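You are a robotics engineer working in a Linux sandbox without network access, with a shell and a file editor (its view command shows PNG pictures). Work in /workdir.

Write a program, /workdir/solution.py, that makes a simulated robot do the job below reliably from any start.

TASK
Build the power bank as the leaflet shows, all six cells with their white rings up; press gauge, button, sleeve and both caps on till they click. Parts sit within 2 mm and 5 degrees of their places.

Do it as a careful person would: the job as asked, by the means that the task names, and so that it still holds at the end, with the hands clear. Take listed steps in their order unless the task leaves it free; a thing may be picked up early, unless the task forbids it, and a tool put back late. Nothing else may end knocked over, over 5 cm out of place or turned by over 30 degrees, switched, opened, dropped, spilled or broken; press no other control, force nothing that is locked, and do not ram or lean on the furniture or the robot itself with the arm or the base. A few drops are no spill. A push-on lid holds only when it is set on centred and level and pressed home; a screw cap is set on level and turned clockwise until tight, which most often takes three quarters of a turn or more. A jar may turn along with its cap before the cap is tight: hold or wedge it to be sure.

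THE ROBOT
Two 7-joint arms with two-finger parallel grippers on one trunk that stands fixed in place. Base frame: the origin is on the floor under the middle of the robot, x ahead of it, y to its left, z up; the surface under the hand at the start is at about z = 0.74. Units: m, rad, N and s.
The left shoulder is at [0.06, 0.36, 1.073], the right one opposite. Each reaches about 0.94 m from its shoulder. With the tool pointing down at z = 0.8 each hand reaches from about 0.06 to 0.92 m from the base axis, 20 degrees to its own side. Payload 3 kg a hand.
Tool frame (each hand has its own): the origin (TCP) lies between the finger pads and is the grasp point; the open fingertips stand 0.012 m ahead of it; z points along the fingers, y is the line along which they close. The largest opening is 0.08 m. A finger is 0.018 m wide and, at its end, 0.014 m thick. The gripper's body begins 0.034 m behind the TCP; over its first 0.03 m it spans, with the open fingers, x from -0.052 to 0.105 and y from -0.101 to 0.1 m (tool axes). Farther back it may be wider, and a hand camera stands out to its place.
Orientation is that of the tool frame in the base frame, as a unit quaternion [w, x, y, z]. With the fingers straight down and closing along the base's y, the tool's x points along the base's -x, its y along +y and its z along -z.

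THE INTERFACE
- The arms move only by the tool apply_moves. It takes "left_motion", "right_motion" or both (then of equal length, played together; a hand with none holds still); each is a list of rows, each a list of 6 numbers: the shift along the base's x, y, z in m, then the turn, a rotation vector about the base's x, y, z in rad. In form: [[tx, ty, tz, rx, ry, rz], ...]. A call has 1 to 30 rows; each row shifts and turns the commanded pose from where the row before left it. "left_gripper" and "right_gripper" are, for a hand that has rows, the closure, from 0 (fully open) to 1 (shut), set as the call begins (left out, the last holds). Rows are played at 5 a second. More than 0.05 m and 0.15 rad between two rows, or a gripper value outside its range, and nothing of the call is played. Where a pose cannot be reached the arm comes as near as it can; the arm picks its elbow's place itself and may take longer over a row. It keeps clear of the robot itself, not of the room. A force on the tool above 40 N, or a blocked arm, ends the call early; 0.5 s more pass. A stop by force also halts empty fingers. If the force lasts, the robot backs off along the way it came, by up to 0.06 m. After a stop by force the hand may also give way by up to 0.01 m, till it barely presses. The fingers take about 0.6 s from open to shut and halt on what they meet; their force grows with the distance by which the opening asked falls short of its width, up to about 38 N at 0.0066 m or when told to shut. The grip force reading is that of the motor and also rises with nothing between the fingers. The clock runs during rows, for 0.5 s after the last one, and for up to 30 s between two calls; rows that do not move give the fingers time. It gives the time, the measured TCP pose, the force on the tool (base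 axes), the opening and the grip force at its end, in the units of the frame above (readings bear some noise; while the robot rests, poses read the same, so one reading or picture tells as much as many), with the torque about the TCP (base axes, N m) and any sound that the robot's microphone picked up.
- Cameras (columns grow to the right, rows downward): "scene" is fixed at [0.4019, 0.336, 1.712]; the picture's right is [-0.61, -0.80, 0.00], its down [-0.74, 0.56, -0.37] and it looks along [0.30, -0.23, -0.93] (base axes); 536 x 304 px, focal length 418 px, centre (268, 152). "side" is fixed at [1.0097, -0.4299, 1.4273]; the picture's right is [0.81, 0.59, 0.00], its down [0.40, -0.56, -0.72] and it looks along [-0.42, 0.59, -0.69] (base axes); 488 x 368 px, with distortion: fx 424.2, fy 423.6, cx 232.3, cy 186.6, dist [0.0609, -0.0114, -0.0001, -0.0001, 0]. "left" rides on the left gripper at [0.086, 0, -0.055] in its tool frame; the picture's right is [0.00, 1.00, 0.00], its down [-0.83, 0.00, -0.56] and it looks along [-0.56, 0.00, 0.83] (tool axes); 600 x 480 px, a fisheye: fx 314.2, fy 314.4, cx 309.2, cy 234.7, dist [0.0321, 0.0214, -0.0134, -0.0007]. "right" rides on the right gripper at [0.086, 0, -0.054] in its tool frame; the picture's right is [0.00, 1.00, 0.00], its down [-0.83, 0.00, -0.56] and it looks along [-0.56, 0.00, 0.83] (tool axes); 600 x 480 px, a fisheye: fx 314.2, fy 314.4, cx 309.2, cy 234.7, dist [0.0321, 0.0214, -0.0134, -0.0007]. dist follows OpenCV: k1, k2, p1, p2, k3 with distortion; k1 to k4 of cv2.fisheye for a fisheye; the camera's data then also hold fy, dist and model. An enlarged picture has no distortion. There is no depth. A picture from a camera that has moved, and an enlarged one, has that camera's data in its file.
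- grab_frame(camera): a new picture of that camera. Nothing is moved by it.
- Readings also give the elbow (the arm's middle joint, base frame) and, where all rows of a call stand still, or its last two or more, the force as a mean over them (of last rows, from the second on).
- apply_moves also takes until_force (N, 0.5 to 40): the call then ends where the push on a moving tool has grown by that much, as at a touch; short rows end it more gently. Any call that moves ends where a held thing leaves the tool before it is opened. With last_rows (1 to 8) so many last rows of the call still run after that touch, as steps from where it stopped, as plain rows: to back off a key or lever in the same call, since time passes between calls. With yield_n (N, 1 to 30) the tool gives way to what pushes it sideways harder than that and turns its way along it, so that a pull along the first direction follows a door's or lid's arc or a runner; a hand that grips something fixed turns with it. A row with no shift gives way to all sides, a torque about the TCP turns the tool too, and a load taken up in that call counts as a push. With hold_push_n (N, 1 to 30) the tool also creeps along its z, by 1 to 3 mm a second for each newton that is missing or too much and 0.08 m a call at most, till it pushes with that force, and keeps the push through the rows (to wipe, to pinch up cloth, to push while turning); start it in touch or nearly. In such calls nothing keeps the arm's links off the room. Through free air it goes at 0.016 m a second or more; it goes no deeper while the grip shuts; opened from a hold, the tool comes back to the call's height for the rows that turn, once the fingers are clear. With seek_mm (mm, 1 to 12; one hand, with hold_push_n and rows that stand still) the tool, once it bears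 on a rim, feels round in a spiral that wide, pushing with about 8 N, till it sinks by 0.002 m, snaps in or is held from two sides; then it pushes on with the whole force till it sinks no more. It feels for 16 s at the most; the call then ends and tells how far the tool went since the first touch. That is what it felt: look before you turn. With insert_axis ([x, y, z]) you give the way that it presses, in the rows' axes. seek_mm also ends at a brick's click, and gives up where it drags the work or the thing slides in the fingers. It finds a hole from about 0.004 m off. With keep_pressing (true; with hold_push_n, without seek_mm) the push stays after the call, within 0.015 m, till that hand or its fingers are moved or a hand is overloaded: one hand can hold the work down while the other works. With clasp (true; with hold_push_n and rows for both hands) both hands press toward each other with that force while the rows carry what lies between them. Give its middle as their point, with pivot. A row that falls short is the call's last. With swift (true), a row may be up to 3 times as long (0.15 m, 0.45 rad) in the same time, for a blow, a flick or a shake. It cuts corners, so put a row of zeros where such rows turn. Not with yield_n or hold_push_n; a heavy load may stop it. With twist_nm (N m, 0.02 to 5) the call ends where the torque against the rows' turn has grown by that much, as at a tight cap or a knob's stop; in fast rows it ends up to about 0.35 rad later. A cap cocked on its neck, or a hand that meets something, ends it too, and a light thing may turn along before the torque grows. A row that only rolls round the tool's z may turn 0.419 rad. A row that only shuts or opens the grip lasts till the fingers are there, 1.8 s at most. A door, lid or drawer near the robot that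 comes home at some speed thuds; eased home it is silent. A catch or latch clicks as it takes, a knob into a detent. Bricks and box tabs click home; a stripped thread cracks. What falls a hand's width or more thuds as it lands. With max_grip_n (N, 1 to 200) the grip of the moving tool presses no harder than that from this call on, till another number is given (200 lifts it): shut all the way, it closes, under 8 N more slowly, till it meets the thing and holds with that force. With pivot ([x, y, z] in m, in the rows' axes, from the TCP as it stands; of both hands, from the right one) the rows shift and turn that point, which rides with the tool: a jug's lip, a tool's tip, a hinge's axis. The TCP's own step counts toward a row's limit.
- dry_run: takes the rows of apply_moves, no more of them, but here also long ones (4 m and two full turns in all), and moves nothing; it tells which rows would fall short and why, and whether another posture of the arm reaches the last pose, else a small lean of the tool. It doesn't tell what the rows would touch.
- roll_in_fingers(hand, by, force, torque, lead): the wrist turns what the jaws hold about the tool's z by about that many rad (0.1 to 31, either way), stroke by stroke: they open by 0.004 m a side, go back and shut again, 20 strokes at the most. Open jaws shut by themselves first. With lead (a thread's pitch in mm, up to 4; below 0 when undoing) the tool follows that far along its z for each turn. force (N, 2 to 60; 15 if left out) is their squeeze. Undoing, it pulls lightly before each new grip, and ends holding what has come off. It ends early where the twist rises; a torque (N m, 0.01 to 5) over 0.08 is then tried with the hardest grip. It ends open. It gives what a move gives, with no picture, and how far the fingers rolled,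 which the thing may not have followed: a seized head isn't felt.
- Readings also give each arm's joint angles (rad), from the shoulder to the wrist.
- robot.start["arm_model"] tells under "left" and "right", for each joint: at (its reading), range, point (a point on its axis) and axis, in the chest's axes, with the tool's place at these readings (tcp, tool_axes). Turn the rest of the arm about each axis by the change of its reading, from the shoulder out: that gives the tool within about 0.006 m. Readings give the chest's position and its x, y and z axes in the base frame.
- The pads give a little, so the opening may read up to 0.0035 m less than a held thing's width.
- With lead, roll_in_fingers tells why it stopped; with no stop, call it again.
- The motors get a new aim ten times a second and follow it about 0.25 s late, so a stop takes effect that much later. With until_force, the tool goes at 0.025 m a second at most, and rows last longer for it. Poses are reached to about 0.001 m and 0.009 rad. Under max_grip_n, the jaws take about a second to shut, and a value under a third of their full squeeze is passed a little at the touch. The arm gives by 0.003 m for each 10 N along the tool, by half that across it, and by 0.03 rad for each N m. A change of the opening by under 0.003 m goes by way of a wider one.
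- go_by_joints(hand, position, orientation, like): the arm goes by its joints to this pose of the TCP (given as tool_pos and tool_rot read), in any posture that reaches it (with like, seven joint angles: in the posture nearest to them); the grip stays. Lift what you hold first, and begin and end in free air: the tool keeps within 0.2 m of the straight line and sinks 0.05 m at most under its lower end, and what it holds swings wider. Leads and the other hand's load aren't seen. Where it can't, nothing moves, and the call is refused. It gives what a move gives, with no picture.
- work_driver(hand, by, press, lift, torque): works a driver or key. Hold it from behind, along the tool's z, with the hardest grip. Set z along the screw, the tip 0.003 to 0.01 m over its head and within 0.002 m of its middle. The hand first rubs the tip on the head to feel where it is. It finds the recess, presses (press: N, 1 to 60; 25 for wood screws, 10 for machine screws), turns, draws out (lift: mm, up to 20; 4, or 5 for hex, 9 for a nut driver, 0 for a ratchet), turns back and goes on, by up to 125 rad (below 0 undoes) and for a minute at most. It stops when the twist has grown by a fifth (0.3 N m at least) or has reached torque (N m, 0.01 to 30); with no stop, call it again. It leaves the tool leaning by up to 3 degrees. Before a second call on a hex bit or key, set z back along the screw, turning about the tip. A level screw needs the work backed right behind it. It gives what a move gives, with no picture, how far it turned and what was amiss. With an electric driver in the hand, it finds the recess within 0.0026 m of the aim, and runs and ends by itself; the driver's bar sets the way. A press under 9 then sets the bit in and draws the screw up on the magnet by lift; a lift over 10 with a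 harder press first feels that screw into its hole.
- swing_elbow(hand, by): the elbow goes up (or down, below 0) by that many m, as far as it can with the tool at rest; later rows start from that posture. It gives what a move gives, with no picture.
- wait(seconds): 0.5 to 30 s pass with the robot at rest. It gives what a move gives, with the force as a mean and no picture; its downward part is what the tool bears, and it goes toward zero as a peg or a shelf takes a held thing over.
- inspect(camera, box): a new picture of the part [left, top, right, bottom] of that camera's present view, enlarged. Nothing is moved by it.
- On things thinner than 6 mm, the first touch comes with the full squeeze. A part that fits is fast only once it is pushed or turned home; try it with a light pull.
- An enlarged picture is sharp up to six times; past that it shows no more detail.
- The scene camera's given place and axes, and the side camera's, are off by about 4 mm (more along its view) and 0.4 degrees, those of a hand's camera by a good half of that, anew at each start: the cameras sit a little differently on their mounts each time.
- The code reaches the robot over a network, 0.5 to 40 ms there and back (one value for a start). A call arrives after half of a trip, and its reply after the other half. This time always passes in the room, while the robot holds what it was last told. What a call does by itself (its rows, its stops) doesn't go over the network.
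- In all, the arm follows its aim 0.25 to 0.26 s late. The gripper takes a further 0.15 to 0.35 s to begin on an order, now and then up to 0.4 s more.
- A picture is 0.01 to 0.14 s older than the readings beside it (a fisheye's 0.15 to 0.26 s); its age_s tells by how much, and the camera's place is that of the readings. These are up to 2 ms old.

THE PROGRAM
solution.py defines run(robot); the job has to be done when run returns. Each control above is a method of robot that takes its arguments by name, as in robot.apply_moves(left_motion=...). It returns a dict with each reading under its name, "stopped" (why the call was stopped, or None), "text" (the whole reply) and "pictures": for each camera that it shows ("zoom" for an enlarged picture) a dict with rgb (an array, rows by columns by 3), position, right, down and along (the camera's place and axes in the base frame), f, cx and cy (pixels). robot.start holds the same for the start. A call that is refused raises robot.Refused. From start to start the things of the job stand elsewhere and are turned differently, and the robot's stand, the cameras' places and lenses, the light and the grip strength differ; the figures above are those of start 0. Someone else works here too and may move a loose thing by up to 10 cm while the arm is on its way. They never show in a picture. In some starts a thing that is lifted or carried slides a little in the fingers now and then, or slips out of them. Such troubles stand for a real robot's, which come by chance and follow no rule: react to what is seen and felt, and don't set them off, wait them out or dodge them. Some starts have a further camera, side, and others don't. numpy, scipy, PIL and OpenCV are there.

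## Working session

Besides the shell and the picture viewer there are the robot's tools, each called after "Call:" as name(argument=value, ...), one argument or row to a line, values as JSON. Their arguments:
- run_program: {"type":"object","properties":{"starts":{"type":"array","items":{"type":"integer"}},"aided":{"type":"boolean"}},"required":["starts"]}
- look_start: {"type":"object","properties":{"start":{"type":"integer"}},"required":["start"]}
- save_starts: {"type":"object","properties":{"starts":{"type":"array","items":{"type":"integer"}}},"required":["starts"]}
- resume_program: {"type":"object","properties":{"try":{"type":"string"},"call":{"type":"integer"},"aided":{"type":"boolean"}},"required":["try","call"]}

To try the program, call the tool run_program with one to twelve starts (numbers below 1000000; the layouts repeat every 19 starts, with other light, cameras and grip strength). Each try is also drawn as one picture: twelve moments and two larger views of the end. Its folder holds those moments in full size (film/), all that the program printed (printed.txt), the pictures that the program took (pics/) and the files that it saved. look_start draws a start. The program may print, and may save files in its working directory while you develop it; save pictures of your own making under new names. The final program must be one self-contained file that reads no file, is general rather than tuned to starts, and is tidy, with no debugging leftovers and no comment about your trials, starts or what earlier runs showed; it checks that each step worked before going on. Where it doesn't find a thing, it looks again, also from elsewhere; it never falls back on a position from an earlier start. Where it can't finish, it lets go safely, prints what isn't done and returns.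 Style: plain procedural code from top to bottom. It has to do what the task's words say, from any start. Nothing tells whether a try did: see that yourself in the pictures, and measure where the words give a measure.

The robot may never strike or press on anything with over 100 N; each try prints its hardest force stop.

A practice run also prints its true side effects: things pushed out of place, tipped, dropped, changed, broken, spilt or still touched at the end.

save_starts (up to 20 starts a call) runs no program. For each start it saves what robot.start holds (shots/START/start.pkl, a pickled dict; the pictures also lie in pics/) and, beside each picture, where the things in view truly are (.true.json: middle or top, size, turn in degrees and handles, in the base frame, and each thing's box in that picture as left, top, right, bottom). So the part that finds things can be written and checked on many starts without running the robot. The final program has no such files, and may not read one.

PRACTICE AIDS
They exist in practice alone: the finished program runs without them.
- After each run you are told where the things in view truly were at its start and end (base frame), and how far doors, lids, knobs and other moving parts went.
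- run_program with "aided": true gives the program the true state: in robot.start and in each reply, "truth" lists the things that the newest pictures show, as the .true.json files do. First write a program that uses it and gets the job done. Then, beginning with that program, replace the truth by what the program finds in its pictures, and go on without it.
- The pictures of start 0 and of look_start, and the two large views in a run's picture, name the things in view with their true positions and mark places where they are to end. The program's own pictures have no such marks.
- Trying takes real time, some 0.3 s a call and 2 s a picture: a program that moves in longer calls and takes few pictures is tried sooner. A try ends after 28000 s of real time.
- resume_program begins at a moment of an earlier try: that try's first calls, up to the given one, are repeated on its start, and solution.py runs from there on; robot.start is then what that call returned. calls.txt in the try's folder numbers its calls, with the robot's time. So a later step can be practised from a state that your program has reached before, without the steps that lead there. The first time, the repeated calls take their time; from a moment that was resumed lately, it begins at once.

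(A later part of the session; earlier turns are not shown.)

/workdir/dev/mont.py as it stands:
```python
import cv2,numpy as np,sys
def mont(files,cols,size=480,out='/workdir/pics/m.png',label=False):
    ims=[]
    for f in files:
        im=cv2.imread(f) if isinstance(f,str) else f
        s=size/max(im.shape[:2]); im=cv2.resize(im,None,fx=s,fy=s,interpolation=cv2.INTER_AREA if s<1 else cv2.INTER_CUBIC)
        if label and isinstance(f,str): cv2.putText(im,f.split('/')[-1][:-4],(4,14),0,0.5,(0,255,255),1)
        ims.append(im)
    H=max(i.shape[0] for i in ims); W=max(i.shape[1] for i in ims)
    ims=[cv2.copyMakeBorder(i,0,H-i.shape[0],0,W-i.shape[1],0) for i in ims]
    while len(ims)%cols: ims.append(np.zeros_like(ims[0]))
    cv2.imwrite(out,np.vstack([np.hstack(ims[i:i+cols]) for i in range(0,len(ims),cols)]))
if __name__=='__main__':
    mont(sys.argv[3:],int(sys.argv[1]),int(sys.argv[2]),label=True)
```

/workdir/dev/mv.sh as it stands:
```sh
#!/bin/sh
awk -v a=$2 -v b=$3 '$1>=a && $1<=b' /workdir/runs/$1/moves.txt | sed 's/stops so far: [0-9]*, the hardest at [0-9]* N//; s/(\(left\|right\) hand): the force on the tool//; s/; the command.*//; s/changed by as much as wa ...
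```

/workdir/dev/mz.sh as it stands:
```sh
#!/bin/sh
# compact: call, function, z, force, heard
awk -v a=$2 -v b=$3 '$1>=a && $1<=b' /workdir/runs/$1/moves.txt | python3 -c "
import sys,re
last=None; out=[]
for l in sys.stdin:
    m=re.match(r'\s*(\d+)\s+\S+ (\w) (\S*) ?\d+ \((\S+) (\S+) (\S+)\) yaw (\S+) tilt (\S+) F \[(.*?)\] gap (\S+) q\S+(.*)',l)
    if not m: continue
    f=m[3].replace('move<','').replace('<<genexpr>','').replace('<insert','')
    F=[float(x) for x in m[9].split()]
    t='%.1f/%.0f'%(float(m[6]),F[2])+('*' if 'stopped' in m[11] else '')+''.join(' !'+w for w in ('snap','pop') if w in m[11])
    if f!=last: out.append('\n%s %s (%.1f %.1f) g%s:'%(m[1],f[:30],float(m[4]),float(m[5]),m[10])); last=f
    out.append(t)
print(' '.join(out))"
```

```bash
cd /workdir && grep -n 'STEP 15\|STEP 16' runs/024_start40/log.txt; a=$(grep 'STEP 16' runs/024_start40/log.txt | head -1 | awk '{print $1}'); dev/mz.sh 024_start40 $((a-35)) $a; for s in 38 40 41 43 45 46 47 48 49; do echo "-- $s"; grep -h 'SNAP' runs/025_start$s/x.txt | head -1 | cut -c1-330; done;  for s in 47 48 49; do grep -h 'first\|  cap' runs/026_start$s/x.txt | cut -c1-150; done
```

```text
728: 970 1506.8 ==== STEP 15 top cap real 3025
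758:1023 1579.2 ==== STEP 16 dust cap real 3263

989 travel<aim (669.9 -101.6) g72.4/23: 865.4/-1 859.4/0 
991 aim (670.1 -101.5) g72.4/24: 859.5/1 
993 feel_in (669.8 -101.6) g72.4/23: 854.3/-0 
994 lower<feel_in (670.0 -101.7) g72.4/24: 846.6/1* 
995 bear_down<feel_in (670.0 -101.7) g72.4/24: 846.6/0 846.4/3 846.2/4 846.2/4 845.9/6 
1000 feel_in (669.5 -101.3) g72.4/23: 846.7/1 
1001 lower<feel_in (669.0 -101.4) g72.4/23: 846.4/-0* 
1002 bear_down<feel_in (669.0 -102.3) g72.4/23: 846.4/2 846.3/2 846.0/4 846.0/4 845.8/6 
1007 feel_in (669.1 -102.3) g72.4/23: 846.8/-1 
1008 lower<feel_in (669.4 -102.4) g72.4/23: 846.5/2* 
1009 bear_down<feel_in (669.4 -102.4) g72.4/23: 846.3/2 846.3/2 845.9/5 846.0/5 845.9/5 
1014 feel_in (669.2 -102.5) g72.4/23: 846.0/0 
1015 lower<feel_in (669.9 -101.7) g72.4/23: 843.1/-0* 
1016 bear_down<feel_in (669.9 -101.6) g72.4/23: 843.1/-1 842.7/1 
1018 let_go (669.7 -102.1) g80.1/0: 842.0/1 !snap 856.2/-0 
1021 travel<go_over<sits_right (669.9 -102.0) g80.1/0: 860.7/1 961.6/1
-- 38
 281 E pull grip 6 0.8/3(0.2,0.8;-0.05,0.03) **SNAP**  lift 5.1/-1 down 0.8/-0 open 0.9/-1 
-- 40
 121 B pull grip 7 -0.0/0(-0.1,0.6;0.01,-0.04) **SNAP**  lift 5.6/-2 down 0.2/-0 open -0.9/-1 
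-- 41
 127 A press 1.2/2 1.1/3 1.1/3 1.1/3 1.0/5 1.0/5 1.0/6 0.9/7 0.7/10 0.7/9 0.7/8 0.5/11 0.5/10 0.4/11 0.4/12 0.4/11 -0.4/11(-0.2,0.3;-0.01,0.06) **SNAP, POP**  hold -0.4/12(-0.4,-1.5;-0.01,0.00) up -0.4/11 -0.3/9 -0.3/8 -0.2/6 -0.4/5 -0.3/4 -0.3/3 -0.0/1
-- 43
-- 45
 148 A press 1.2/3 1.2/3 1.1/4 1.1/5 1.1/4 1.0/6 0.9/6 0.9/6 0.7/8 0.7/7 0.6/8 0.6/9 0.5/10 0.5/10 -0.4/11(0.6,2.0;0.02,0.01) **SNAP**  hold -0.4/11(-0.6,0.1;0.02,0.02) up -0.4/10 -0.3/7 -0.2/6 -0.1/4 -0.1/4 -0.1/3 0.0/0
-- 46
 211 B pull grip 7 0.1/0(0.9,-0.4;-0.03,-0.01) **SNAP**  lift 6.1/-2 down 0.1/-2 open 0.1/-0 
-- 47
 149 A press 1.2/2 1.2/2 1.1/4 1.1/4 1.0/5 1.0/5 0.8/7 0.8/7 0.8/8 0.7/9 0.7/9 0.6/10 0.6/10 0.6/10 -0.4/9(-2.1,-0.7;0.00,0.02) **SNAP, POP**  hold -0.4/10(-0.6,-0.4;-0.03,0.02) up -0.3/9 -0.3/7 -0.2/5 -0.1/3 0.1/2 -0.1/2 0.7/-0
-- 48
 139 A press 1.1/2 1.1/2 1.0/4 1.0/4 0.9/5 0.9/5 0.8/7 0.8/7 0.8/7 0.7/10 0.7/9 0.6/11 -0.4/10(0.3,0.6;0.02,0.03) **SNAP**  hold -0.4/10(-0.4,-0.7;0.00,0.04) up -0.3/9 -0.2/8 -0.1/4 -0.0/4 0.1/3 0.2/1
-- 49
 155 A press 1.3/2 1.0/3 1.1/6 1.1/4 0.9/5 0.8/7 0.8/7 0.5/9 0.5/9 0.3/11 0.3/11 0.3/10 -0.4/11(-1.7,0.8;0.01,0.01) **SNAP**  hold -0.4/11(0.4,1.0;0.02,0.05) up -0.3/10 -0.3/8 0.0/5 -0.3/3 -0.1/2 0.0/0
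  83 sleeve on foot 740-750/0 eeve 744-824/0  cap 745-752/0 
 108 cap set, clicks 0 foot 740-750/0 eeve 744-824/0  cap 822-829/0 
 121 first 1.2/1 -0.1/10(-1.2,-0.2;-0.03,0.08) **SNAP**  up => 2
 163   end foot 740-750/0 eeve 744-824/0  cap 821-828/0 
 201   end foot 740-750/0 eeve 744-824/0  cap 821-828/0 
 264   cap 1.3/1 -0.4/16 up => 1
 282   end foot 740-750/0 eeve 744-824/0  cap 821-828/0 
 304   end foot 740-750/0 eeve 744-824/0  cap 821-828/0 
 334   end foot 740-750/0 eeve 744-824/0  cap 821-828/0 
  70 sleeve on foot 745-755/0 eeve 749-829/0  cap 740-753/4 
  98 cap set, clicks 0 foot 745-755/0 eeve 749-829/0  cap 827-834/0 
 109 first 1.4/1 -0.2/9(-2.8,-1.2;-0.06,0.10) **SNAP, POP**  up => 1
 116   end foot 745-755/0 eeve 749-829/0  cap 825-833/0 
  88 sleeve on foot 740-750/0 eeve 744-824/0  cap 745-752/0 
 117 cap set, clicks 0 foot 740-750/0 eeve 744-824/0  cap 821-832/3 
 138 first 2.5/0 0.7/22 up => 1
 171   cap 2.4/1 1.1/15 up => 1
 195   cap 1.1/-0(0.4,0.7;0.04,0.00) **SNAP**  1.1/-0(0.4,0.7;0.04,0.00) **SNAP**  up => 2
 196   end foot 740-750/0 eeve 744-824/0  cap 822-829/0 
 216   end foot 740-750/0 eeve 744-824/0  cap 822-829/0 
 235   end foot 740-750/0 eeve 744-824/0  cap 822-829/0 
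 255   cap 1.1/0 1.0/4(-0.3,-0.4;0.06,0.00) **SNAP**  up => 1
 282   cap 1.1/0 0.2/10(-1.5,0.9;0.05,-0.01) **SNAP**  up => 2
 283   end foot 740-750/0 eeve 744-824/0  cap 821-828/0 
 302   end foot 740-750/0 eeve 744-824/0  cap 821-828/0 
```

```bash
cd /workdir && dev/mz.sh 028_start53 705 746;  dev/mz.sh 028_start55 615 679; dev/mz.sh 028_start57 718 793
```

```text
705 feel_in (654.8 160.0) g10.8/38: 853.6/0 
706 lower<feel_in (654.3 160.4) g10.8/37: 849.0/1* 
707 bear_down<feel_in (654.4 160.4) g10.8/37: 848.7/2 847.3/0 847.5/0 846.5/-0 845.4/-0 
712 let_go (654.4 160.4) g23.9/0: 845.4/-0 860.0/1 
714 travel<press_home (653.8 160.1) g23.9/0: 864.5/-1 864.4/-0 
716 press_home (655.3 159.9) g0.0/29: 864.4/1 
717 lower<press_home (655.4 159.9) g0.0/28: 851.7/1* 
718 bear_down<press_home (655.5 159.9) g0.0/29: 851.5/2 851.5/2 851.3/5 851.3/6 851.3/6 851.1/7 851.1/7 851.1/7 851.1/8 851.0/10 851.0/8 850.9/11 !pop 850.9/10 850.9/12 850.9/12 850.9/13 850.8/15 !snap 
735 press_home (654.4 159.9) g0.0/28: 867.8/0 
737 travel<go_over<sits_right (664.8 158.1) g39.9/0: 904.6/0 
739 travel<push_sleeve_down<close_ (632.0 159.6) g66.1/0: 865.7/-0 
740 push_sleeve_down<close_joints (632.5 160.2) g66.1/0: 810.8/-0 810.8/-0 810.8/1 
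743 bear_down<push_sleeve_down<clo (632.4 160.1) g52.2/37: 810.9/3 !snap 
744 push_sleeve_down<close_joints (632.5 160.3) g65.9/0: 810.0/1 865.3/-1 
746 travel<go_home<clear_hands (399.6 -451.1) g65.9/0: 1021.0/0

615 bear_down<feel_in (692.6 27.5) g3.1/28: 849.1/2 
616 let_go (692.5 27.3) g16.2/0: 848.4/0 865.7/-1 
618 travel<press_home (692.6 28.0) g16.2/0: 870.0/-1 870.0/-0 
620 press_home (691.6 26.4) g0.0/21: 870.0/-0 
621 lower<press_home (691.3 27.4) g0.0/22: 856.7/0* 
622 bear_down<press_home (691.2 27.5) g0.0/21: 856.6/2 856.5/3 856.3/4 856.3/4 856.2/6 856.2/6 855.9/7 855.9/7 855.8/9 855.8/11 855.8/10 855.8/12 855.7/13 855.7/14 855.7/15 855.7/16 
638 press_home (691.2 26.9) g0.0/20: 872.9/-1 
640 travel<go_over<sits_right (641.1 54.4) g40.1/0: 927.8/0 
642 travel<press_home (691.9 27.6) g40.1/0: 870.0/1 
643 press_home (691.9 27.6) g0.0/22: 870.0/-1 
644 lower<press_home (691.8 27.9) g0.0/22: 856.6/0* 
645 bear_down<press_home (691.8 28.0) g0.0/21: 856.5/2 856.3/4 856.3/4 856.2/4 856.2/5 856.2/5 856.1/6 856.2/8 856.2/9 856.2/11 856.1/13 856.1/12 856.1/12 856.1/13 856.1/16 856.1/16 856.1/17 856.1/16 855.7/18 !snap !pop 
664 press_home (691.3 26.2) g0.0/22: 872.4/-1 
666 travel<go_over<sits_right (640.4 55.1) g40.1/0: 928.0/-0 
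668 travel<push_sleeve_down<close_ (712.8 14.2) g65.9/0: 871.8/0 
669 push_sleeve_down<close_joints (710.8 15.8) g65.9/0: 817.5/0 816.2/0 816.3/0 
672 bear_down<push_sleeve_down<clo (711.1 15.8) g52.3/28: 816.3/0 816.3/-0 816.3/2 !snap 
675 push_sleeve_down<close_joints (710.1 15.6) g66.2/0: 815.5/0 871.9/0 
677 travel<go_home<clear_hands (398.7 -450.3) g66.2/0: 1019.8/0 1019.7/0 
679 unwind<go_home<clear_hands (400.1 -450.2) g66.2/0: 1019.6/0

718 travel<aim (654.0 -80.6) g2.9/33: 870.3/-0 862.1/0 
720 aim (654.9 -79.7) g2.9/33: 862.1/-1 
722 feel_in (654.9 -79.5) g2.9/33: 857.7/-0 
723 lower<feel_in (655.3 -79.7) g2.9/33: 855.1/1* 
724 feel_in (655.1 -78.8) g2.9/34: 857.1/0 
725 lower<feel_in (655.0 -78.9) g2.9/33: 854.7/1* 
726 feel_in (655.3 -78.6) g2.9/34: 856.0/0 
727 lower<feel_in (655.0 -78.6) g2.9/33: 854.3/0* 
728 bear_down<feel_in (655.0 -78.6) g2.9/34: 854.2/0 854.0/2 853.6/3 851.3/0 851.6/1 850.6/0 
734 let_go (655.0 -78.6) g15.7/0: 850.6/-0 866.1/0 
736 travel<press_home (654.6 -78.3) g15.7/0: 870.8/1 869.9/-0 
738 press_home (654.8 -78.6) g0.0/26: 869.9/0 
739 lower<press_home (655.1 -78.9) g0.0/26: 856.5/0* 
740 bear_down<press_home (655.0 -78.9) g0.0/26: 856.1/1 856.1/3 856.1/4 856.1/5 856.0/7 855.9/6 !pop 855.9/6 855.9/8 855.8/8 855.8/11 855.8/10 855.9/11 855.9/16 
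753 press_home (654.7 -78.0) g0.0/25: 873.3/-1 
755 travel<go_over<sits_right (703.1 -104.7) g40.2/0: 931.7/-1 
757 travel<press_home (655.2 -77.9) g40.2/0: 869.0/0 
758 press_home (655.2 -77.9) g0.1/26: 869.0/0 
759 lower<press_home (655.4 -78.7) g0.1/26: 856.8/1* !snap 
760 bear_down<press_home (655.4 -78.7) g0.1/26: 856.7/2 856.7/3 856.6/5 856.5/5 856.5/6 856.2/7 856.2/6 856.0/9 856.0/9 856.0/10 856.0/11 855.9/12 855.9/12 855.9/13 855.8/15 855.8/14 855.8/17 855.8/17 855.8/17 855.7/20 
780 press_home (655.8 -78.5) g0.1/26: 873.2/1 
782 travel<go_over<sits_right (703.2 -105.9) g40.1/0: 930.5/-0 
784 travel<push_sleeve_down<close_ (675.8 -89.9) g66.0/0: 871.3/-0 
785 push_sleeve_down<close_joints (676.2 -91.0) g66.0/0: 815.4/-0 815.5/-1 815.5/0 
788 bear_down<push_sleeve_down<clo (676.3 -91.1) g52.5/33: 815.3/2 815.2/3 814.1/3 !snap 
791 push_sleeve_down<close_joints (676.7 -90.6) g66.5/0: 813.4/1 871.0/-0 
793 travel<go_home<clear_hands (400.2 450.8) g66.5/0: 1018.9/-0
```

```bash
cd /workdir && for s in 50 51 52 53 55 56 57 59 62 63; do for k in 12 13 14; do a=$(awk "/STEP $k /{f=1} f&&/## heard/{print \$1; exit}" runs/028_start$s/log.txt); echo -n "$s/$k "; dev/mz.sh 028_start$s $((a-7)) $((a+1)) | sed 's/^[0-9]* //; s/ ([^)]*) g[^:]*:/:/; s/<feel_in//; s/<press_home/P/; s/travel<go_over.*//' | tr '\n' ' ' | tail -c 170; echo; done; done
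```

```text
50/12  travel<aim: 862.9/-0 846.3/-0  aim: 846.3/-1  feel_in: 841.0/1  lower: 838.7/1* !snap  let_go: 838.7/0 
50/13  travel<aim: 860.9/1 849.3/-0  aim: 849.4/0  feel_in: 845.1/-1  lower: 839.4/2 !snap  let_go: 838.3/-0 
50/14  travel<aim: 926.9/-1 921.2/-1  aim: 920.7/-0 839.7/-1  feel_in: 834.8/-1  lower: 827.1/-1* !snap  let_go: 828.2/-0 
51/12  travel<aim: 857.2/-0 840.2/0  aim: 840.2/0  feel_in: 835.9/-1  lower: 832.6/1* !snap  let_go: 832.7/-0 
51/13  aim: 847.8/1  feel_in: 842.4/-0  lower: 839.5/1*  bear_down: 839.3/3 839.3/2 839.1/4 836.4/-0 !snap  let_go: 836.4/-0 
51/14  travel<aim: 922.9/-1 916.2/-1  aim: 916.4/-1 835.2/-1  feel_in: 830.1/-1  lower: 822.5/-0* !snap  let_go: 823.2/-0 
52/12  travel<aim: 861.8/0 845.8/0  aim: 845.8/0  feel_in: 841.4/0  lower: 838.4/0* !snap  let_go: 838.4/0 
52/13  travel<aim: 859.7/1 848.2/-1  aim: 848.2/-0  feel_in: 843.1/0  lower: 837.4/2 !snap  let_go: 836.7/-1 
52/14  travel<aim: 925.8/-1 920.8/-1  aim: 920.8/-1 838.7/-1  feel_in: 834.0/-0  lower: 827.7/-2* !snap  let_go: 828.0/-1 
53/12  travel<aim: 860.0/-0 843.5/-0  aim: 843.4/0  feel_in: 838.2/0  lower: 835.2/-0* !snap  let_go: 835.3/0 
53/13  travel<aim: 855.8/0 844.3/-1  aim: 844.4/-0  feel_in: 839.5/0  lower: 834.1/3 !snap  let_go: 833.2/0 
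53/14  travel<aim: 922.2/-1 916.8/-1  aim: 916.6/-1 835.0/-1  feel_in: 830.6/-0  lower: 822.7/-2* !snap  let_go: 824.0/-1 
55/12  travel<aim: 862.1/1 846.6/2  aim: 846.7/-0  feel_in: 840.3/-1  lower: 838.8/2* !snap  let_go: 838.8/0 
55/13  travel<aim: 859.9/0 849.5/0  aim: 849.4/1  feel_in: 844.3/-1  lower: 839.0/2 !snap  let_go: 838.5/1 
55/14  travel<aim: 928.6/-0 923.0/-1  aim: 922.6/-1 841.0/-1  feel_in: 835.7/-2  lower: 828.4/-1* !snap  let_go: 828.9/-0 
56/12  travel<aim: 857.1/0 842.6/-1  aim: 842.5/-1  feel_in: 837.5/-0  lower: 834.5/1* !snap  let_go: 834.5/0 
56/13  bear_down: 834.7/10  let_go: 834.5/-1 846.0/-0 852.2/-1  travelP: 856.2/-0 857.0/0  press_home: 857.0/0  lowerP: 842.0/1* !snap  bear_downP: 842.0/0 
56/14  travel<aim: 922.0/-1 916.3/-1  aim: 916.4/-0 834.3/-1  feel_in: 829.1/-1  lower: 822.9/-1* !snap  let_go: 823.2/1 
57/12  travel<aim: 863.5/-1 847.4/-0  aim: 847.5/-0  feel_in: 841.8/0  lower: 839.2/1* !snap  let_go: 839.2/0 
57/13  travel<aim: 860.3/-0 849.0/-1  aim: 849.0/-0  feel_in: 844.2/0  lower: 838.7/0* !snap  let_go: 838.7/-0 
57/14  bear_down: 829.7/-2 829.5/-1 829.2/-1 828.5/-0 828.1/-1 827.8/3 827.8/2 826.6/3 !snap  let_go: 825.8/-1 
59/12  travel<aim: 860.6/-1 846.7/1  aim: 846.7/-0  feel_in: 841.7/0  lower: 838.3/2* !snap  let_go: 838.3/-0 
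59/13  travel<aim: 860.0/-0 848.4/0  aim: 848.4/0  feel_in: 843.6/0  lower: 838.1/1 !snap  let_go: 837.0/-0 
59/14  bear_down: 828.7/-1 828.6/0 828.0/1 828.0/1 828.0/2 827.9/4 827.9/3 827.0/3 !snap  let_go: 825.9/0 
62/12  travel<aim: 859.4/-0 859.3/-0 842.8/0  aim: 842.8/-0  feel_in: 837.4/-0  lower: 834.1/1* !snap  let_go: 834.1/1 
62/13  travel<aim: 855.7/0 844.6/-1  aim: 844.6/-0  feel_in: 839.0/1  lower: 833.9/-1* !snap  let_go: 833.9/-1 
62/14  travel<aim: 920.9/-2 916.8/-1  aim: 916.7/-2 834.9/-1  feel_in: 835.2/-2  lower: 827.5/-0* !snap  let_go: 827.5/0 
63/12  travel<aim: 862.7/0 845.5/-0  aim: 845.6/-0  feel_in: 841.5/1  lower: 838.1/-0* !snap  let_go: 838.4/0 
63/13  travel<aim: 863.4/-0 851.4/-0  aim: 851.5/-1  feel_in: 847.4/1  lower: 841.4/2 !snap  let_go: 840.2/-0 
63/14  travel<aim: 926.3/-1 920.4/-1  aim: 920.4/-1 840.1/-0  feel_in: 835.2/0  lower: 827.5/-2* !snap  let_go: 827.5/0 
```

```bash
cd /workdir && ls runs/028_start55/v | tail -8; ls runs/028_start50/v | grep dust | head -20 | tr '\n' ' '; grep -h 'refine dust cap.*ASKEW\|refine foot.*\[[0-9]*, ' runs/028_start5[357]/log.txt | tail -0; for s in 53 55 57 52 50 51 56 59 63; do grep -h 'refine dust cap.*ASKEW' runs/028_start$s/log.txt | awk -v s=$s '{printf "%s:%s z=%s s%s | ", s, $1, $13, $9} END {print ""}'; done
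```

```text
0599_take_dustcap.jpg
0607_aim_dustcap.jpg
0608_aim_dustcap.jpg
0612_aim_dustcap.jpg
0639_sits_right_dustcap.jpg
0641_sits_right_dustcap.jpg
0665_sits_right_dustcap.jpg
0667_sits_right_dustcap.jpg
0732_examine_dustcap.jpg 0734_examine_dustcap.jpg 0738_take_dustcap.jpg 0747_aim_dustcap.jpg 0748_aim_dustcap.jpg 0752_aim_dustcap.jpg 0785_sits_right_dustcap.jpg 0787_sits_right_dustcap.jpg 0810_sits_right_dustcap.jpg 0812_sits_right_dustcap.jpg 0841_sits_right_dustcap.jpg 0843_sits_right_dustcap.jpg 0849_examine_dustcap.jpg 0851_examine_dustcap.jpg 0855_take_dustcap.jpg 0863_aim_dustcap.jpg 0864_aim_dustcap.jpg 0868_aim_dustcap.jpg 0896_sits_right_dustcap.jpg 0898_sits_right_dustcap.jpg 53:738 z=821.74) ss=0.52 | 
55:641 z=827.61) ss=0.67 | 55:667 z=827.27) ss=0.66 | 
57:756 z=822.95) ss=0.44 | 57:783 z=825.35) ss=0.40 | 
52:869 z=828.70) ss=0.80 | 52:896 z=828.62) ss=0.80 | 52:927 z=828.81) ss=0.79 | 52:979 z=827.87) ss=0.79 | 52:1008 z=829.14) ss=0.58 | 
50:787 z=827.63) ss=0.77 | 50:812 z=829.14) ss=0.76 | 50:843 z=828.56) ss=0.72 | 50:898 z=827.90) ss=0.75 | 50:924 z=827.96) ss=0.64 | 50:950 z=828.83) ss=0.65 | 
51:844 z=824.47) ss=0.64 | 51:873 z=824.12) ss=0.66 | 51:904 z=823.98) ss=0.62 | 51:969 z=822.81) ss=0.64 | 51:996 z=824.14) ss=0.56 | 51:1027 z=824.51) ss=0.67 | 
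56:854 z=824.27) ss=0.77 | 56:882 z=824.22) ss=0.78 | 56:914 z=824.06) ss=0.64 | 
59:648 z=828.04) ss=0.63 | 59:675 z=828.37) ss=0.60 | 59:702 z=828.09) ss=0.58 | 59:764 z=828.25) ss=0.62 | 59:790 z=828.05) ss=0.59 | 59:819 z=828.22) ss=0.50 | 
63:934 z=828.02) ss=0.55 | 63:956 z=828.38) ss=0.70 | 63:982 z=828.12) ss=0.70 | 
```

```bash
cd /workdir && python3 dev/mont.py 2 700 runs/028_start55/v/0665_sits_right_dustcap.jpg runs/028_start55/v/0667_sits_right_dustcap.jpg runs/028_start50/v/0810_sits_right_dustcap.jpg runs/028_start50/v/0812_sits_right_dustcap.jpg
```

```text
(no output)
```

View /workdir/pics/m.png

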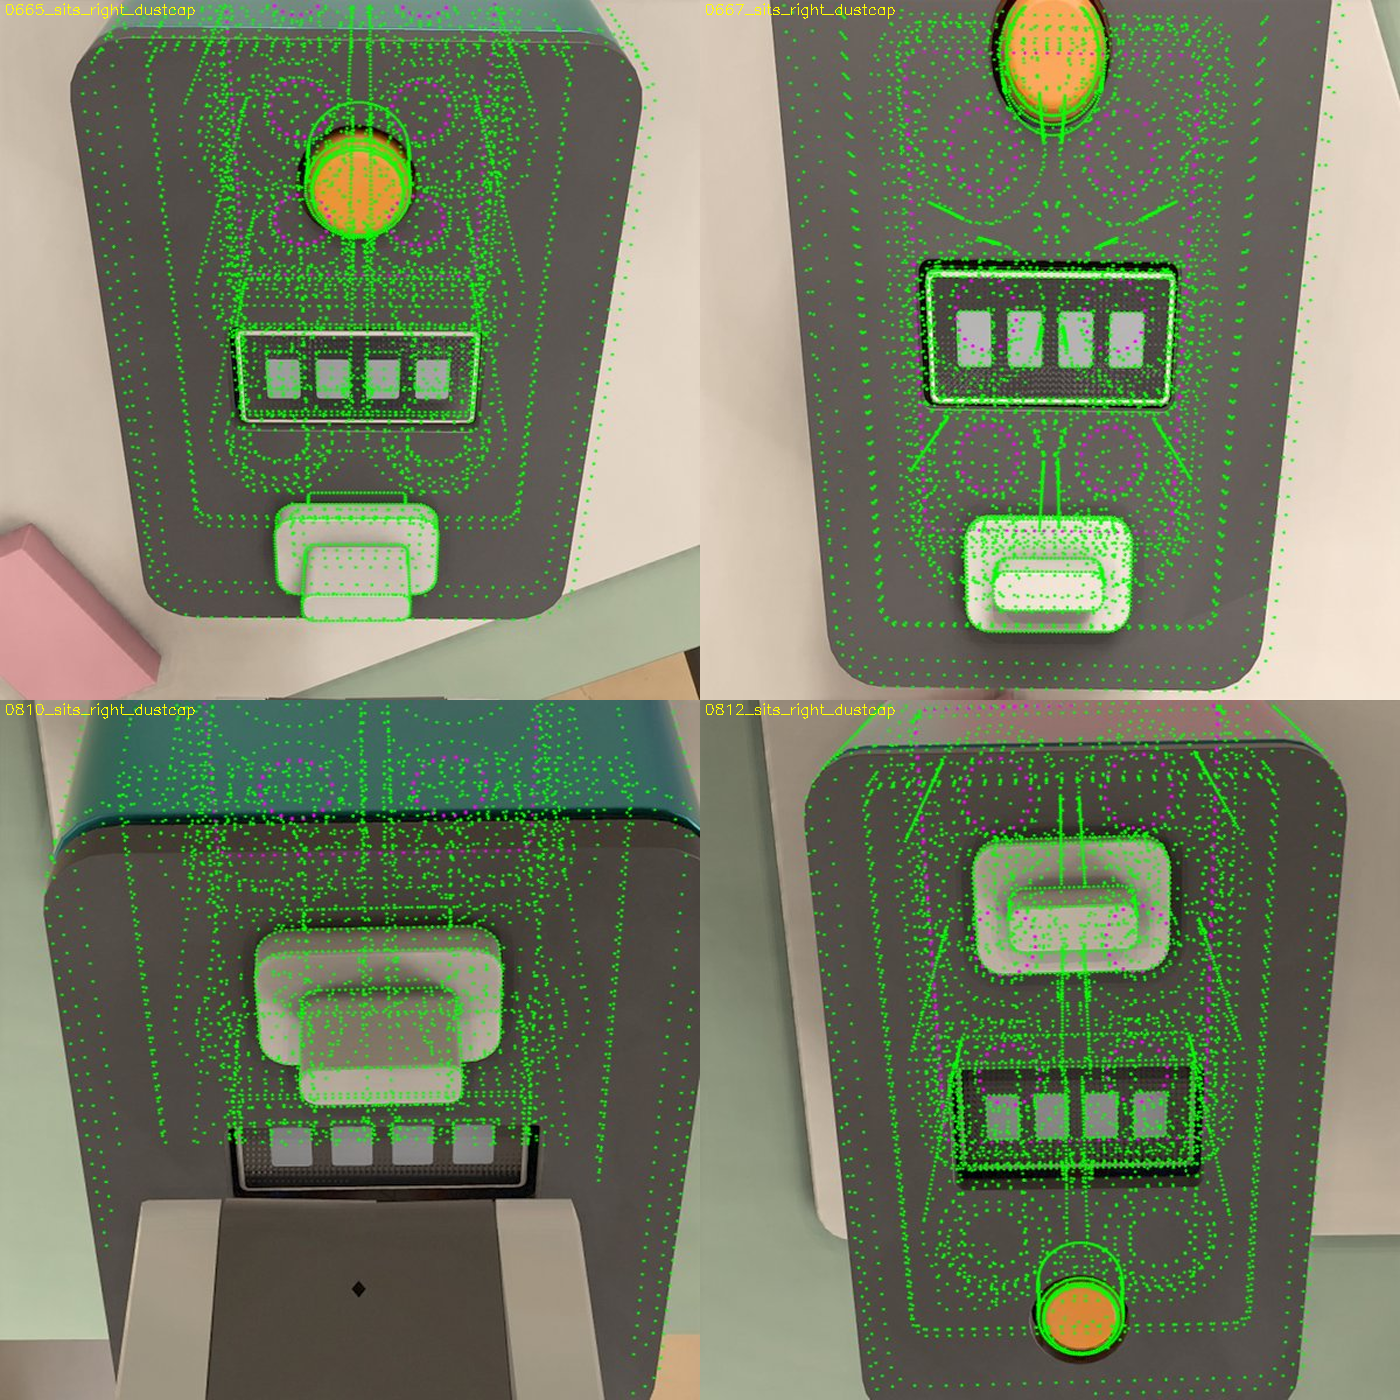

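```bash
cd /workdir && for r in runs/0*; do for f in $r/log.txt $r/printed.txt $r/x.txt; do [ -f $f ] && grep -qi 'dust' $f && grep -qi 'snap' $f && echo -n "$f "; done; done | cut -c1-900; echo; ls dev
```

```text
runs/017_start12/log.txt runs/020_start1/log.txt runs/020_start18/log.txt runs/020_start3/log.txt runs/020_start5/log.txt runs/020_start8/log.txt runs/022_start8/log.txt runs/024_start40/log.txt runs/024_start43/log.txt runs/024_start46/log.txt runs/024_start47/log.txt runs/024_start48/log.txt runs/024_start49/log.txt runs/025_start42/log.txt runs/028_start50/log.txt runs/028_start51/log.txt runs/028_start52/log.txt runs/028_start53/log.txt runs/028_start55/log.txt runs/028_start56/log.txt runs/028_start57/log.txt runs/028_start59/log.txt runs/028_start62/log.txt runs/028_start63/log.txt 

c1.py
d2.py
d3.py
d4.py
d5.py
dims.py
e1.py
e10.py
e11.py
e12.py
e13.py
e14.py
e2.py
e3.py
e4.py
e5.py
e6.py
e7.py
e8.py
e9.py
f1.py
f2.py
f3.py
f4.py
f5.py
f6.py
g1.py
g2.py
g3.py
g4.py
g5.py
g6.py
h1.py
h2.py
hooks.py
k1.py
lay.py
lg.sh
lib.py
m1.py
m2.py
meas.py
mock.py
mont.py
mounts.pkl
moved.py
mv.sh
mz.sh
o1.py
opt.py
pf.py
pr.py
s1.py
t1.py
t2.py
t3.py
t4.py
t5.py
t6.py
t7.py
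trace.py
v1.py
v2.py
x1.py
x2.py
x3.py
x4.py
x5.py
x6.py
xlib.py
```

```bash
cd /workdir && for r in 017_start12 020_start1 020_start18 020_start3 020_start5 020_start8; do echo "== $r"; grep -i 'snap\|pop\|INSERT dust\|INSERT top\|STEP.*dust' runs/$r/log.txt | tail -6 | cut -c1-140; done; head -30 dev/x1.py | cut -c1-200
```

```text
== 017_start12
ramp (684.70 -56.30 774.20) yaw -41.58 tilt 0.58 F [-2.1  0.8 10.7] T [-0.02  0.06  0.01] gap 0.0029 33.2 t 55.5 stop None | ['heard: snap']
== 020_start1
1044 1949.3     ## heard: snap
1068 1994.7     ## heard: snap
== 020_start18
 574  922.4 ==== STEP 16 dust cap real 2036
 743 1246.6 ==== STEP 16 dust cap real 2747
 800 1354.5 ==== STEP 16 dust cap real 3021
 993 1740.8 ==== STEP 16 dust cap real 3709
1182 2116.8 ==== STEP 16 dust cap real 4219
1373 2497.2 ==== STEP 16 dust cap real 4754
== 020_start3
 574 1032.3     ## heard: snap
 579 1038.0 INSERT top cap (707.64 -16.61 825.21) yaw 123.69 tilt 0.36 err [-0.3  0.4 -2.3] yaw 0.7 T2   3.4s
 579 1038.0 ==== STEP 16 dust cap real 2624
 615 1117.0     ## heard: pop
 616 1119.6     ## heard: snap
 621 1125.2 INSERT dust cap (689.74 -29.85 825.88) yaw -56.77 tilt 0.53  flat  3.2s
== 020_start5
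 517  921.6     ## heard: snap
 522  926.5 INSERT top cap (636.17 148.22 820.06) yaw 89.76 tilt 0.11 err [ 1.2  0.2 -0.4] yaw -0.2 T0   3.4s
 522  926.5 ==== STEP 16 dust cap real 2157
 543  967.2     ## heard: snap, pop
 544  969.8     ## heard: snap
 549  974.5 INSERT dust cap (612.88 148.82 820.45) yaw 90.11 tilt 0.16  flat  3.2s
== 020_start8
 484  807.1     ## heard: snap
 489  812.8 INSERT top cap (711.00 7.95 825.28) yaw 56.82 tilt 0.14 err [-2.  -0.  -1.2] yaw -0.2 T0   3.6s
 489  812.8 ==== STEP 16 dust cap real 1957
 511  857.8     ## heard: pop
 512  860.8     ## heard: snap
 517  865.8 INSERT dust cap (694.93 20.27 825.58) yaw 56.51 tilt 0.14  flat  3.1s

LOG=[]
def log(*a):
    with open('log.txt','a') as f: print(*a,file=f)
def save(tag,view,things=(),others=()):
    n=len(LOG); LOG.append(tag)
    cv2.imwrite('%02d_%s.png'%(n,tag),draw(view,things,others)[:,:,::1])
    pickle.dump(dict(view={k:v for k,v in view.items() if k!='pyramid'},mount=STATE['mount'],given=STATE['given_mount'],poses=[(t['name'],t['pose']) for t in things]),open('%02d_%s.pkl'%(n,tag),'wb'))
def snap(h,th,grow=6*MM):
    c=corners(th); return shoot(h,c+grow*unit(c-middle(th)))
def above(h,th,T,d=0.17,off=0.22):
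    R=T[:3,:3]; return pose(middle(th)+d*R@[np.sin(off),0,-np.cos(off)]-R@STATE['mount'][h][:3,3],R)
def state(h,tag=''):
    r=STATE['reply']; log(tag,desc(tool(h)@pose((0,0,0),DOWN)),'F',reading(h,'contact_force'),'T',reading(h,'torque'),'gap',r[h+'_finger_gap'],r[h+'_finger_force'],'t',r['time'],'stop',r['stopped'],'|
def settle(h,goal,tol=(.25,.25,.3),ytol=0.006,n=16):
    for k in range(n):
        now=tool(h); e=goal[:3,3]-now[:3,3]; w=rotvec(goal[:3,:3]@now[:3,:3].T)
        if (np.abs(e)<np.array(tol)*MM).all() and abs(w[2])<ytol: break
        send(h,[np.r_[e,w]*0.6,STILL])
    log('settle',k,e*1e3,w*1e3)
def grip_pose(x,y,tip,yaw):
    return pose([x*MM,y*MM,(tip+12)*MM],yawed(yaw)@DOWN)
def nearest_yaw(P,G,sym,want):
    c=[P@pose((0,0,0),yawed(k*2*np.pi/sym))@G for k in range(sym)]
    return min(c,key=lambda T:abs(wrapped(yaw_of(T@pose((0,0,0),DOWN))-want)))
def two_views(h,th,T,hover,others=(),held=None,g=None,d=0.17,opening=None,rad=(5,3,1.5,.7),slack=[3*MM,3*MM,.05*MM,.002,.002,.05]):
    A=above(h,th,T,d); move(h,[shifted(tool(h),[0,0,max(0,A[2,3]-tool(h)[2,3])]),A],rest=2,opening=opening); va=snap(h,th,8*MM)
    sa=refine(th,[va],rad,others,slack=slack,tries=100); Pa=th['pose']
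    return va,sa
def pick(h,th,G,width,want=-0.3,sym=2,force=None,others=(),lift=.11,hover=.012,d=.19):
```

```bash
cd /workdir && grep -B12 -A2 'heard: snap' runs/017_start12/log.txt | cut -c1-110 | sed 's/yaw.*F/F/; s/ T .*//' | tail -22; for p in "020_start3 560 621" "020_start5 505 549" "020_start8 472 517"; do set -- $p; echo "== $1"; awk -v a=$2 -v b=$3 '$1>=a && $1<=b' runs/$1/moves.txt | grep -v 'travel\|settle\|take\|aim' | sed 's/stops so far: [0-9]*, the hardest at [0-9]* N//; s/stopped in row.*/STOP/; s/<insert//; s/yaw.*F \[/F [/' | awk '{$2="";$3=""; print}' | cut -c1-110; done
```

```text
held 0.22 [-0.68  0.   22.47] [-2.66  0.28 21.96] [-14.13   4.24   0.7 ]
aim blue 0.80 0.63 (702.60 -41.18 745.35) yaw 139.05 tilt 0.11 | (702.20 -40.66 745.17) yaw 139.02 tilt 0.10 h
  peck 0 [0. 0.] [-0.68  0.98  1.13] [ 4.88 -1.51 -1.94] [ 0.3 -0.5  0.2] [-0.02  0.    0.02] stop 44.3 
  peck 1 [0. 0.] [-0.68 -0.82  0.03] [ 4.88 -1.51 -1.94] [-0.3  1.1  0.8] [-0.02 -0.04  0.  ] stop 47.1 
  peck 2 [0.1 0. ] [-0.38 -0.22 -3.37] [ 4.88 -1.51 -1.94] [ 0.2  0.1 -0.3] [-0.01 -0.02  0.04] free 50.2 
PECKS 3
ramp (684.20 -56.80 775.70) F [-0.9  1.5  3.4]
   rel [-0.28 -1.42 -3.67] [ 4.88 -1.51 -1.94]
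ramp (684.30 -56.70 775.60) F [-1.9  0.2  6.6]
   rel [-0.18 -1.32 -3.77] [ 1.59 -4.54 -1.91]
ramp (684.60 -56.70 775.50) F [-1.5  0.   7.7]
   rel [ 0.12 -1.32 -3.87] [ 1.59 -4.54 -1.91]
ramp (684.70 -56.30 774.20) F [-2.1  0.8 10.7]
   rel [ 0.22 -0.92 -5.17] [ 1.59 -4.54 -1.91]
ramp (685.20 -56.80 774.20) F [-3.8  2.9 13.3]
== 020_start3
569   feel_in 3 (707.40 -16.60 853.00) F [ 0.5 -1. -0.2] gap 51.9/22
570   lower<feel_in 20 (708.10 -16.50 846.20) F [ 0.6 -0.7 0.9] gap 51.9/22 STOP
571   lower<feel_in 14 (708.50 -16.80 844.30) F [-0.4 -0.3 0. ] gap 51.9/22 heard: pop | STOP
572   feel_in 3 (708.00 -16.40 852.70) F [-0.9 -1. 1. ] gap 51.9/22
573   lower<feel_in 20 (708.70 -16.00 844.80) F [ 0.1 -0.3 0.6] gap 51.9/22 STOP
574   lower<feel_in 12 (708.30 -16.80 843.20) F [ 0.2 -0.1 1.3] gap 51.9/22 heard: snap | STOP
575   let_go 5 (708.50 -16.70 842.40) F [ 0.3 -0.3 -0.5] gap 58.1/0
576   move<let_go 4 (709.00 -17.50 857.10) F [ 0.9 1. -0.2] gap 58.1/0
592   move<set_down 9 (603.40 112.70 770.10) F [-0.6 0.2 -0.2] gap 11.4/22
593   lower<set_down 11 (603.70 112.60 764.80) F [-0.6 0.8 0.5] gap 11.4/22 STOP
594   let_go<set_down 5 (603.70 112.60 764.80) F [-0.8 0.3 -0.2] gap 24.3/0
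595   move<let_go<set_down 4 (603.10 112.20 779.50) F [ 0.7 1. -0.1] gap 24.3/0
613   feel_in 3 (688.80 -31.60 857.10) F [-0.4 -0.6 0.1] gap 11.2/22
614   lower<feel_in 15 (689.50 -31.30 852.50) F [-0.6 0.8 0.5] gap 11.2/22 STOP
615   lower<feel_in 11 (689.30 -31.40 850.80) F [-0.1 0.9 0.3] gap 11.2/22 heard: pop | STOP
616   lower<feel_in 11 (690.80 -32.60 850.70) F [-1.4 1.4 0.8] gap 11.2/22 heard: snap | STOP
617   let_go 5 (690.80 -32.60 850.30) F [-0.1 -0.7 0.5] gap 18.2/0
618   move<let_go 4 (691.80 -33.10 866.00) F [-0.7 0.3 0.8] gap 18.2/0
== 020_start5
513   feel_in 3 (633.60 146.40 848.10) F [ 0.3 -1.5 -0.4] gap 51.7/34
514   lower<feel_in 21 (633.30 147.70 838.90) F [-0.8 0.6 0.8] gap 51.7/34 STOP
515   lower<feel_in 11 (633.90 147.40 837.60) F [ 0.3 -0.4 1.2] gap 51.7/34 STOP
516   lower<feel_in 12 (634.90 148.20 836.50) F [-3.3 -2.4 12.7] gap 51.7/34
517   let_go 5 (634.80 148.20 835.80) F [-0.3 0.1 -0.3] gap 58.8/0 heard: snap
518   move<let_go 4 (633.50 147.70 844.00) F [-0.6 1. 0.7] gap 58.8/0
519   move<let_go 3 (635.00 147.90 850.20) F [-0.2 0.4 -0.6] gap 58.8/0
540   feel_in 3 (611.10 149.10 852.60) F [ 0.3 0.2 -0.1] gap 11.1/34
541   lower<feel_in 16 (611.50 149.60 848.20) F [ 0.2 0.2 -0.7] gap 11.1/34 STOP
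542   lower<feel_in 12 (611.80 149.10 844.20) F [2.3 0.2 5.7] gap 11.1/34
543   lower<feel_in 10 (611.70 149.40 843.30) F [ 0. -1.5 15.2] gap 11.1/34 heard: snap, pop
544   let_go 5 (612.00 149.30 843.80) F [-0.3 0.2 0.3] gap 18.2/0 heard: snap
545   move<let_go 4 (610.80 148.90 849.50) F [ 1. 1. -0.9] gap 18.2/0
546   move<let_go 3 (612.50 149.70 859.90) F [-0.9 -0.1 0.7] gap 18.2/0
== 020_start8
480   feel_in 3 (711.50 8.90 853.40) F [ 0.6 -0.5 -0.2] gap 51.6/41
481   lower<feel_in 19 (711.80 8.50 846.70) F [-0.3 0.2 -0.2] gap 51.6/40 STOP
482   lower<feel_in 13 (711.80 9.10 844.60) F [-0.2 -0.2 2.6] gap 51.6/41 heard: pop | STOP
483   feel_in 3 (712.20 8.20 852.80) F [-0.6 -0.3 -0.8] gap 51.6/41
484   lower<feel_in 19 (712.40 8.70 843.60) F [ 1.4 -0.8 1.4] gap 51.6/41 heard: snap | STOP
485   let_go 5 (711.60 9.50 843.60) F [-0.6 0.3 0. ] gap 58.6/0
486   move<let_go 4 (711.20 8.70 855.90) F [ 0.1 -0.5 0.6] gap 58.6/0
508   feel_in 3 (694.00 22.30 857.00) F [-0.2 0.4 -0.1] gap 11.2/41
509   lower<feel_in 16 (693.10 21.60 852.30) F [-0.6 0.6 0.2] gap 11.2/42 STOP
510   lower<feel_in 12 (693.90 21.30 849.30) F [-3. 1.8 7.8] gap 11.2/42
511   lower<feel_in 10 (694.30 21.00 848.90) F [-6.2 3.4 20. ] gap 11.2/41 heard: pop
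512   let_go 5 (694.80 20.90 849.50) F [-0.2 0.3 -0.6] gap 18.5/3 heard: snap
513   move<let_go 4 (693.50 19.50 852.90) F [-0.6 0. 0.1] gap 18.7/3
514   move<let_go 4 (693.90 22.40 866.10) F [0.1 0.8 0. ] gap 18.7/3
```

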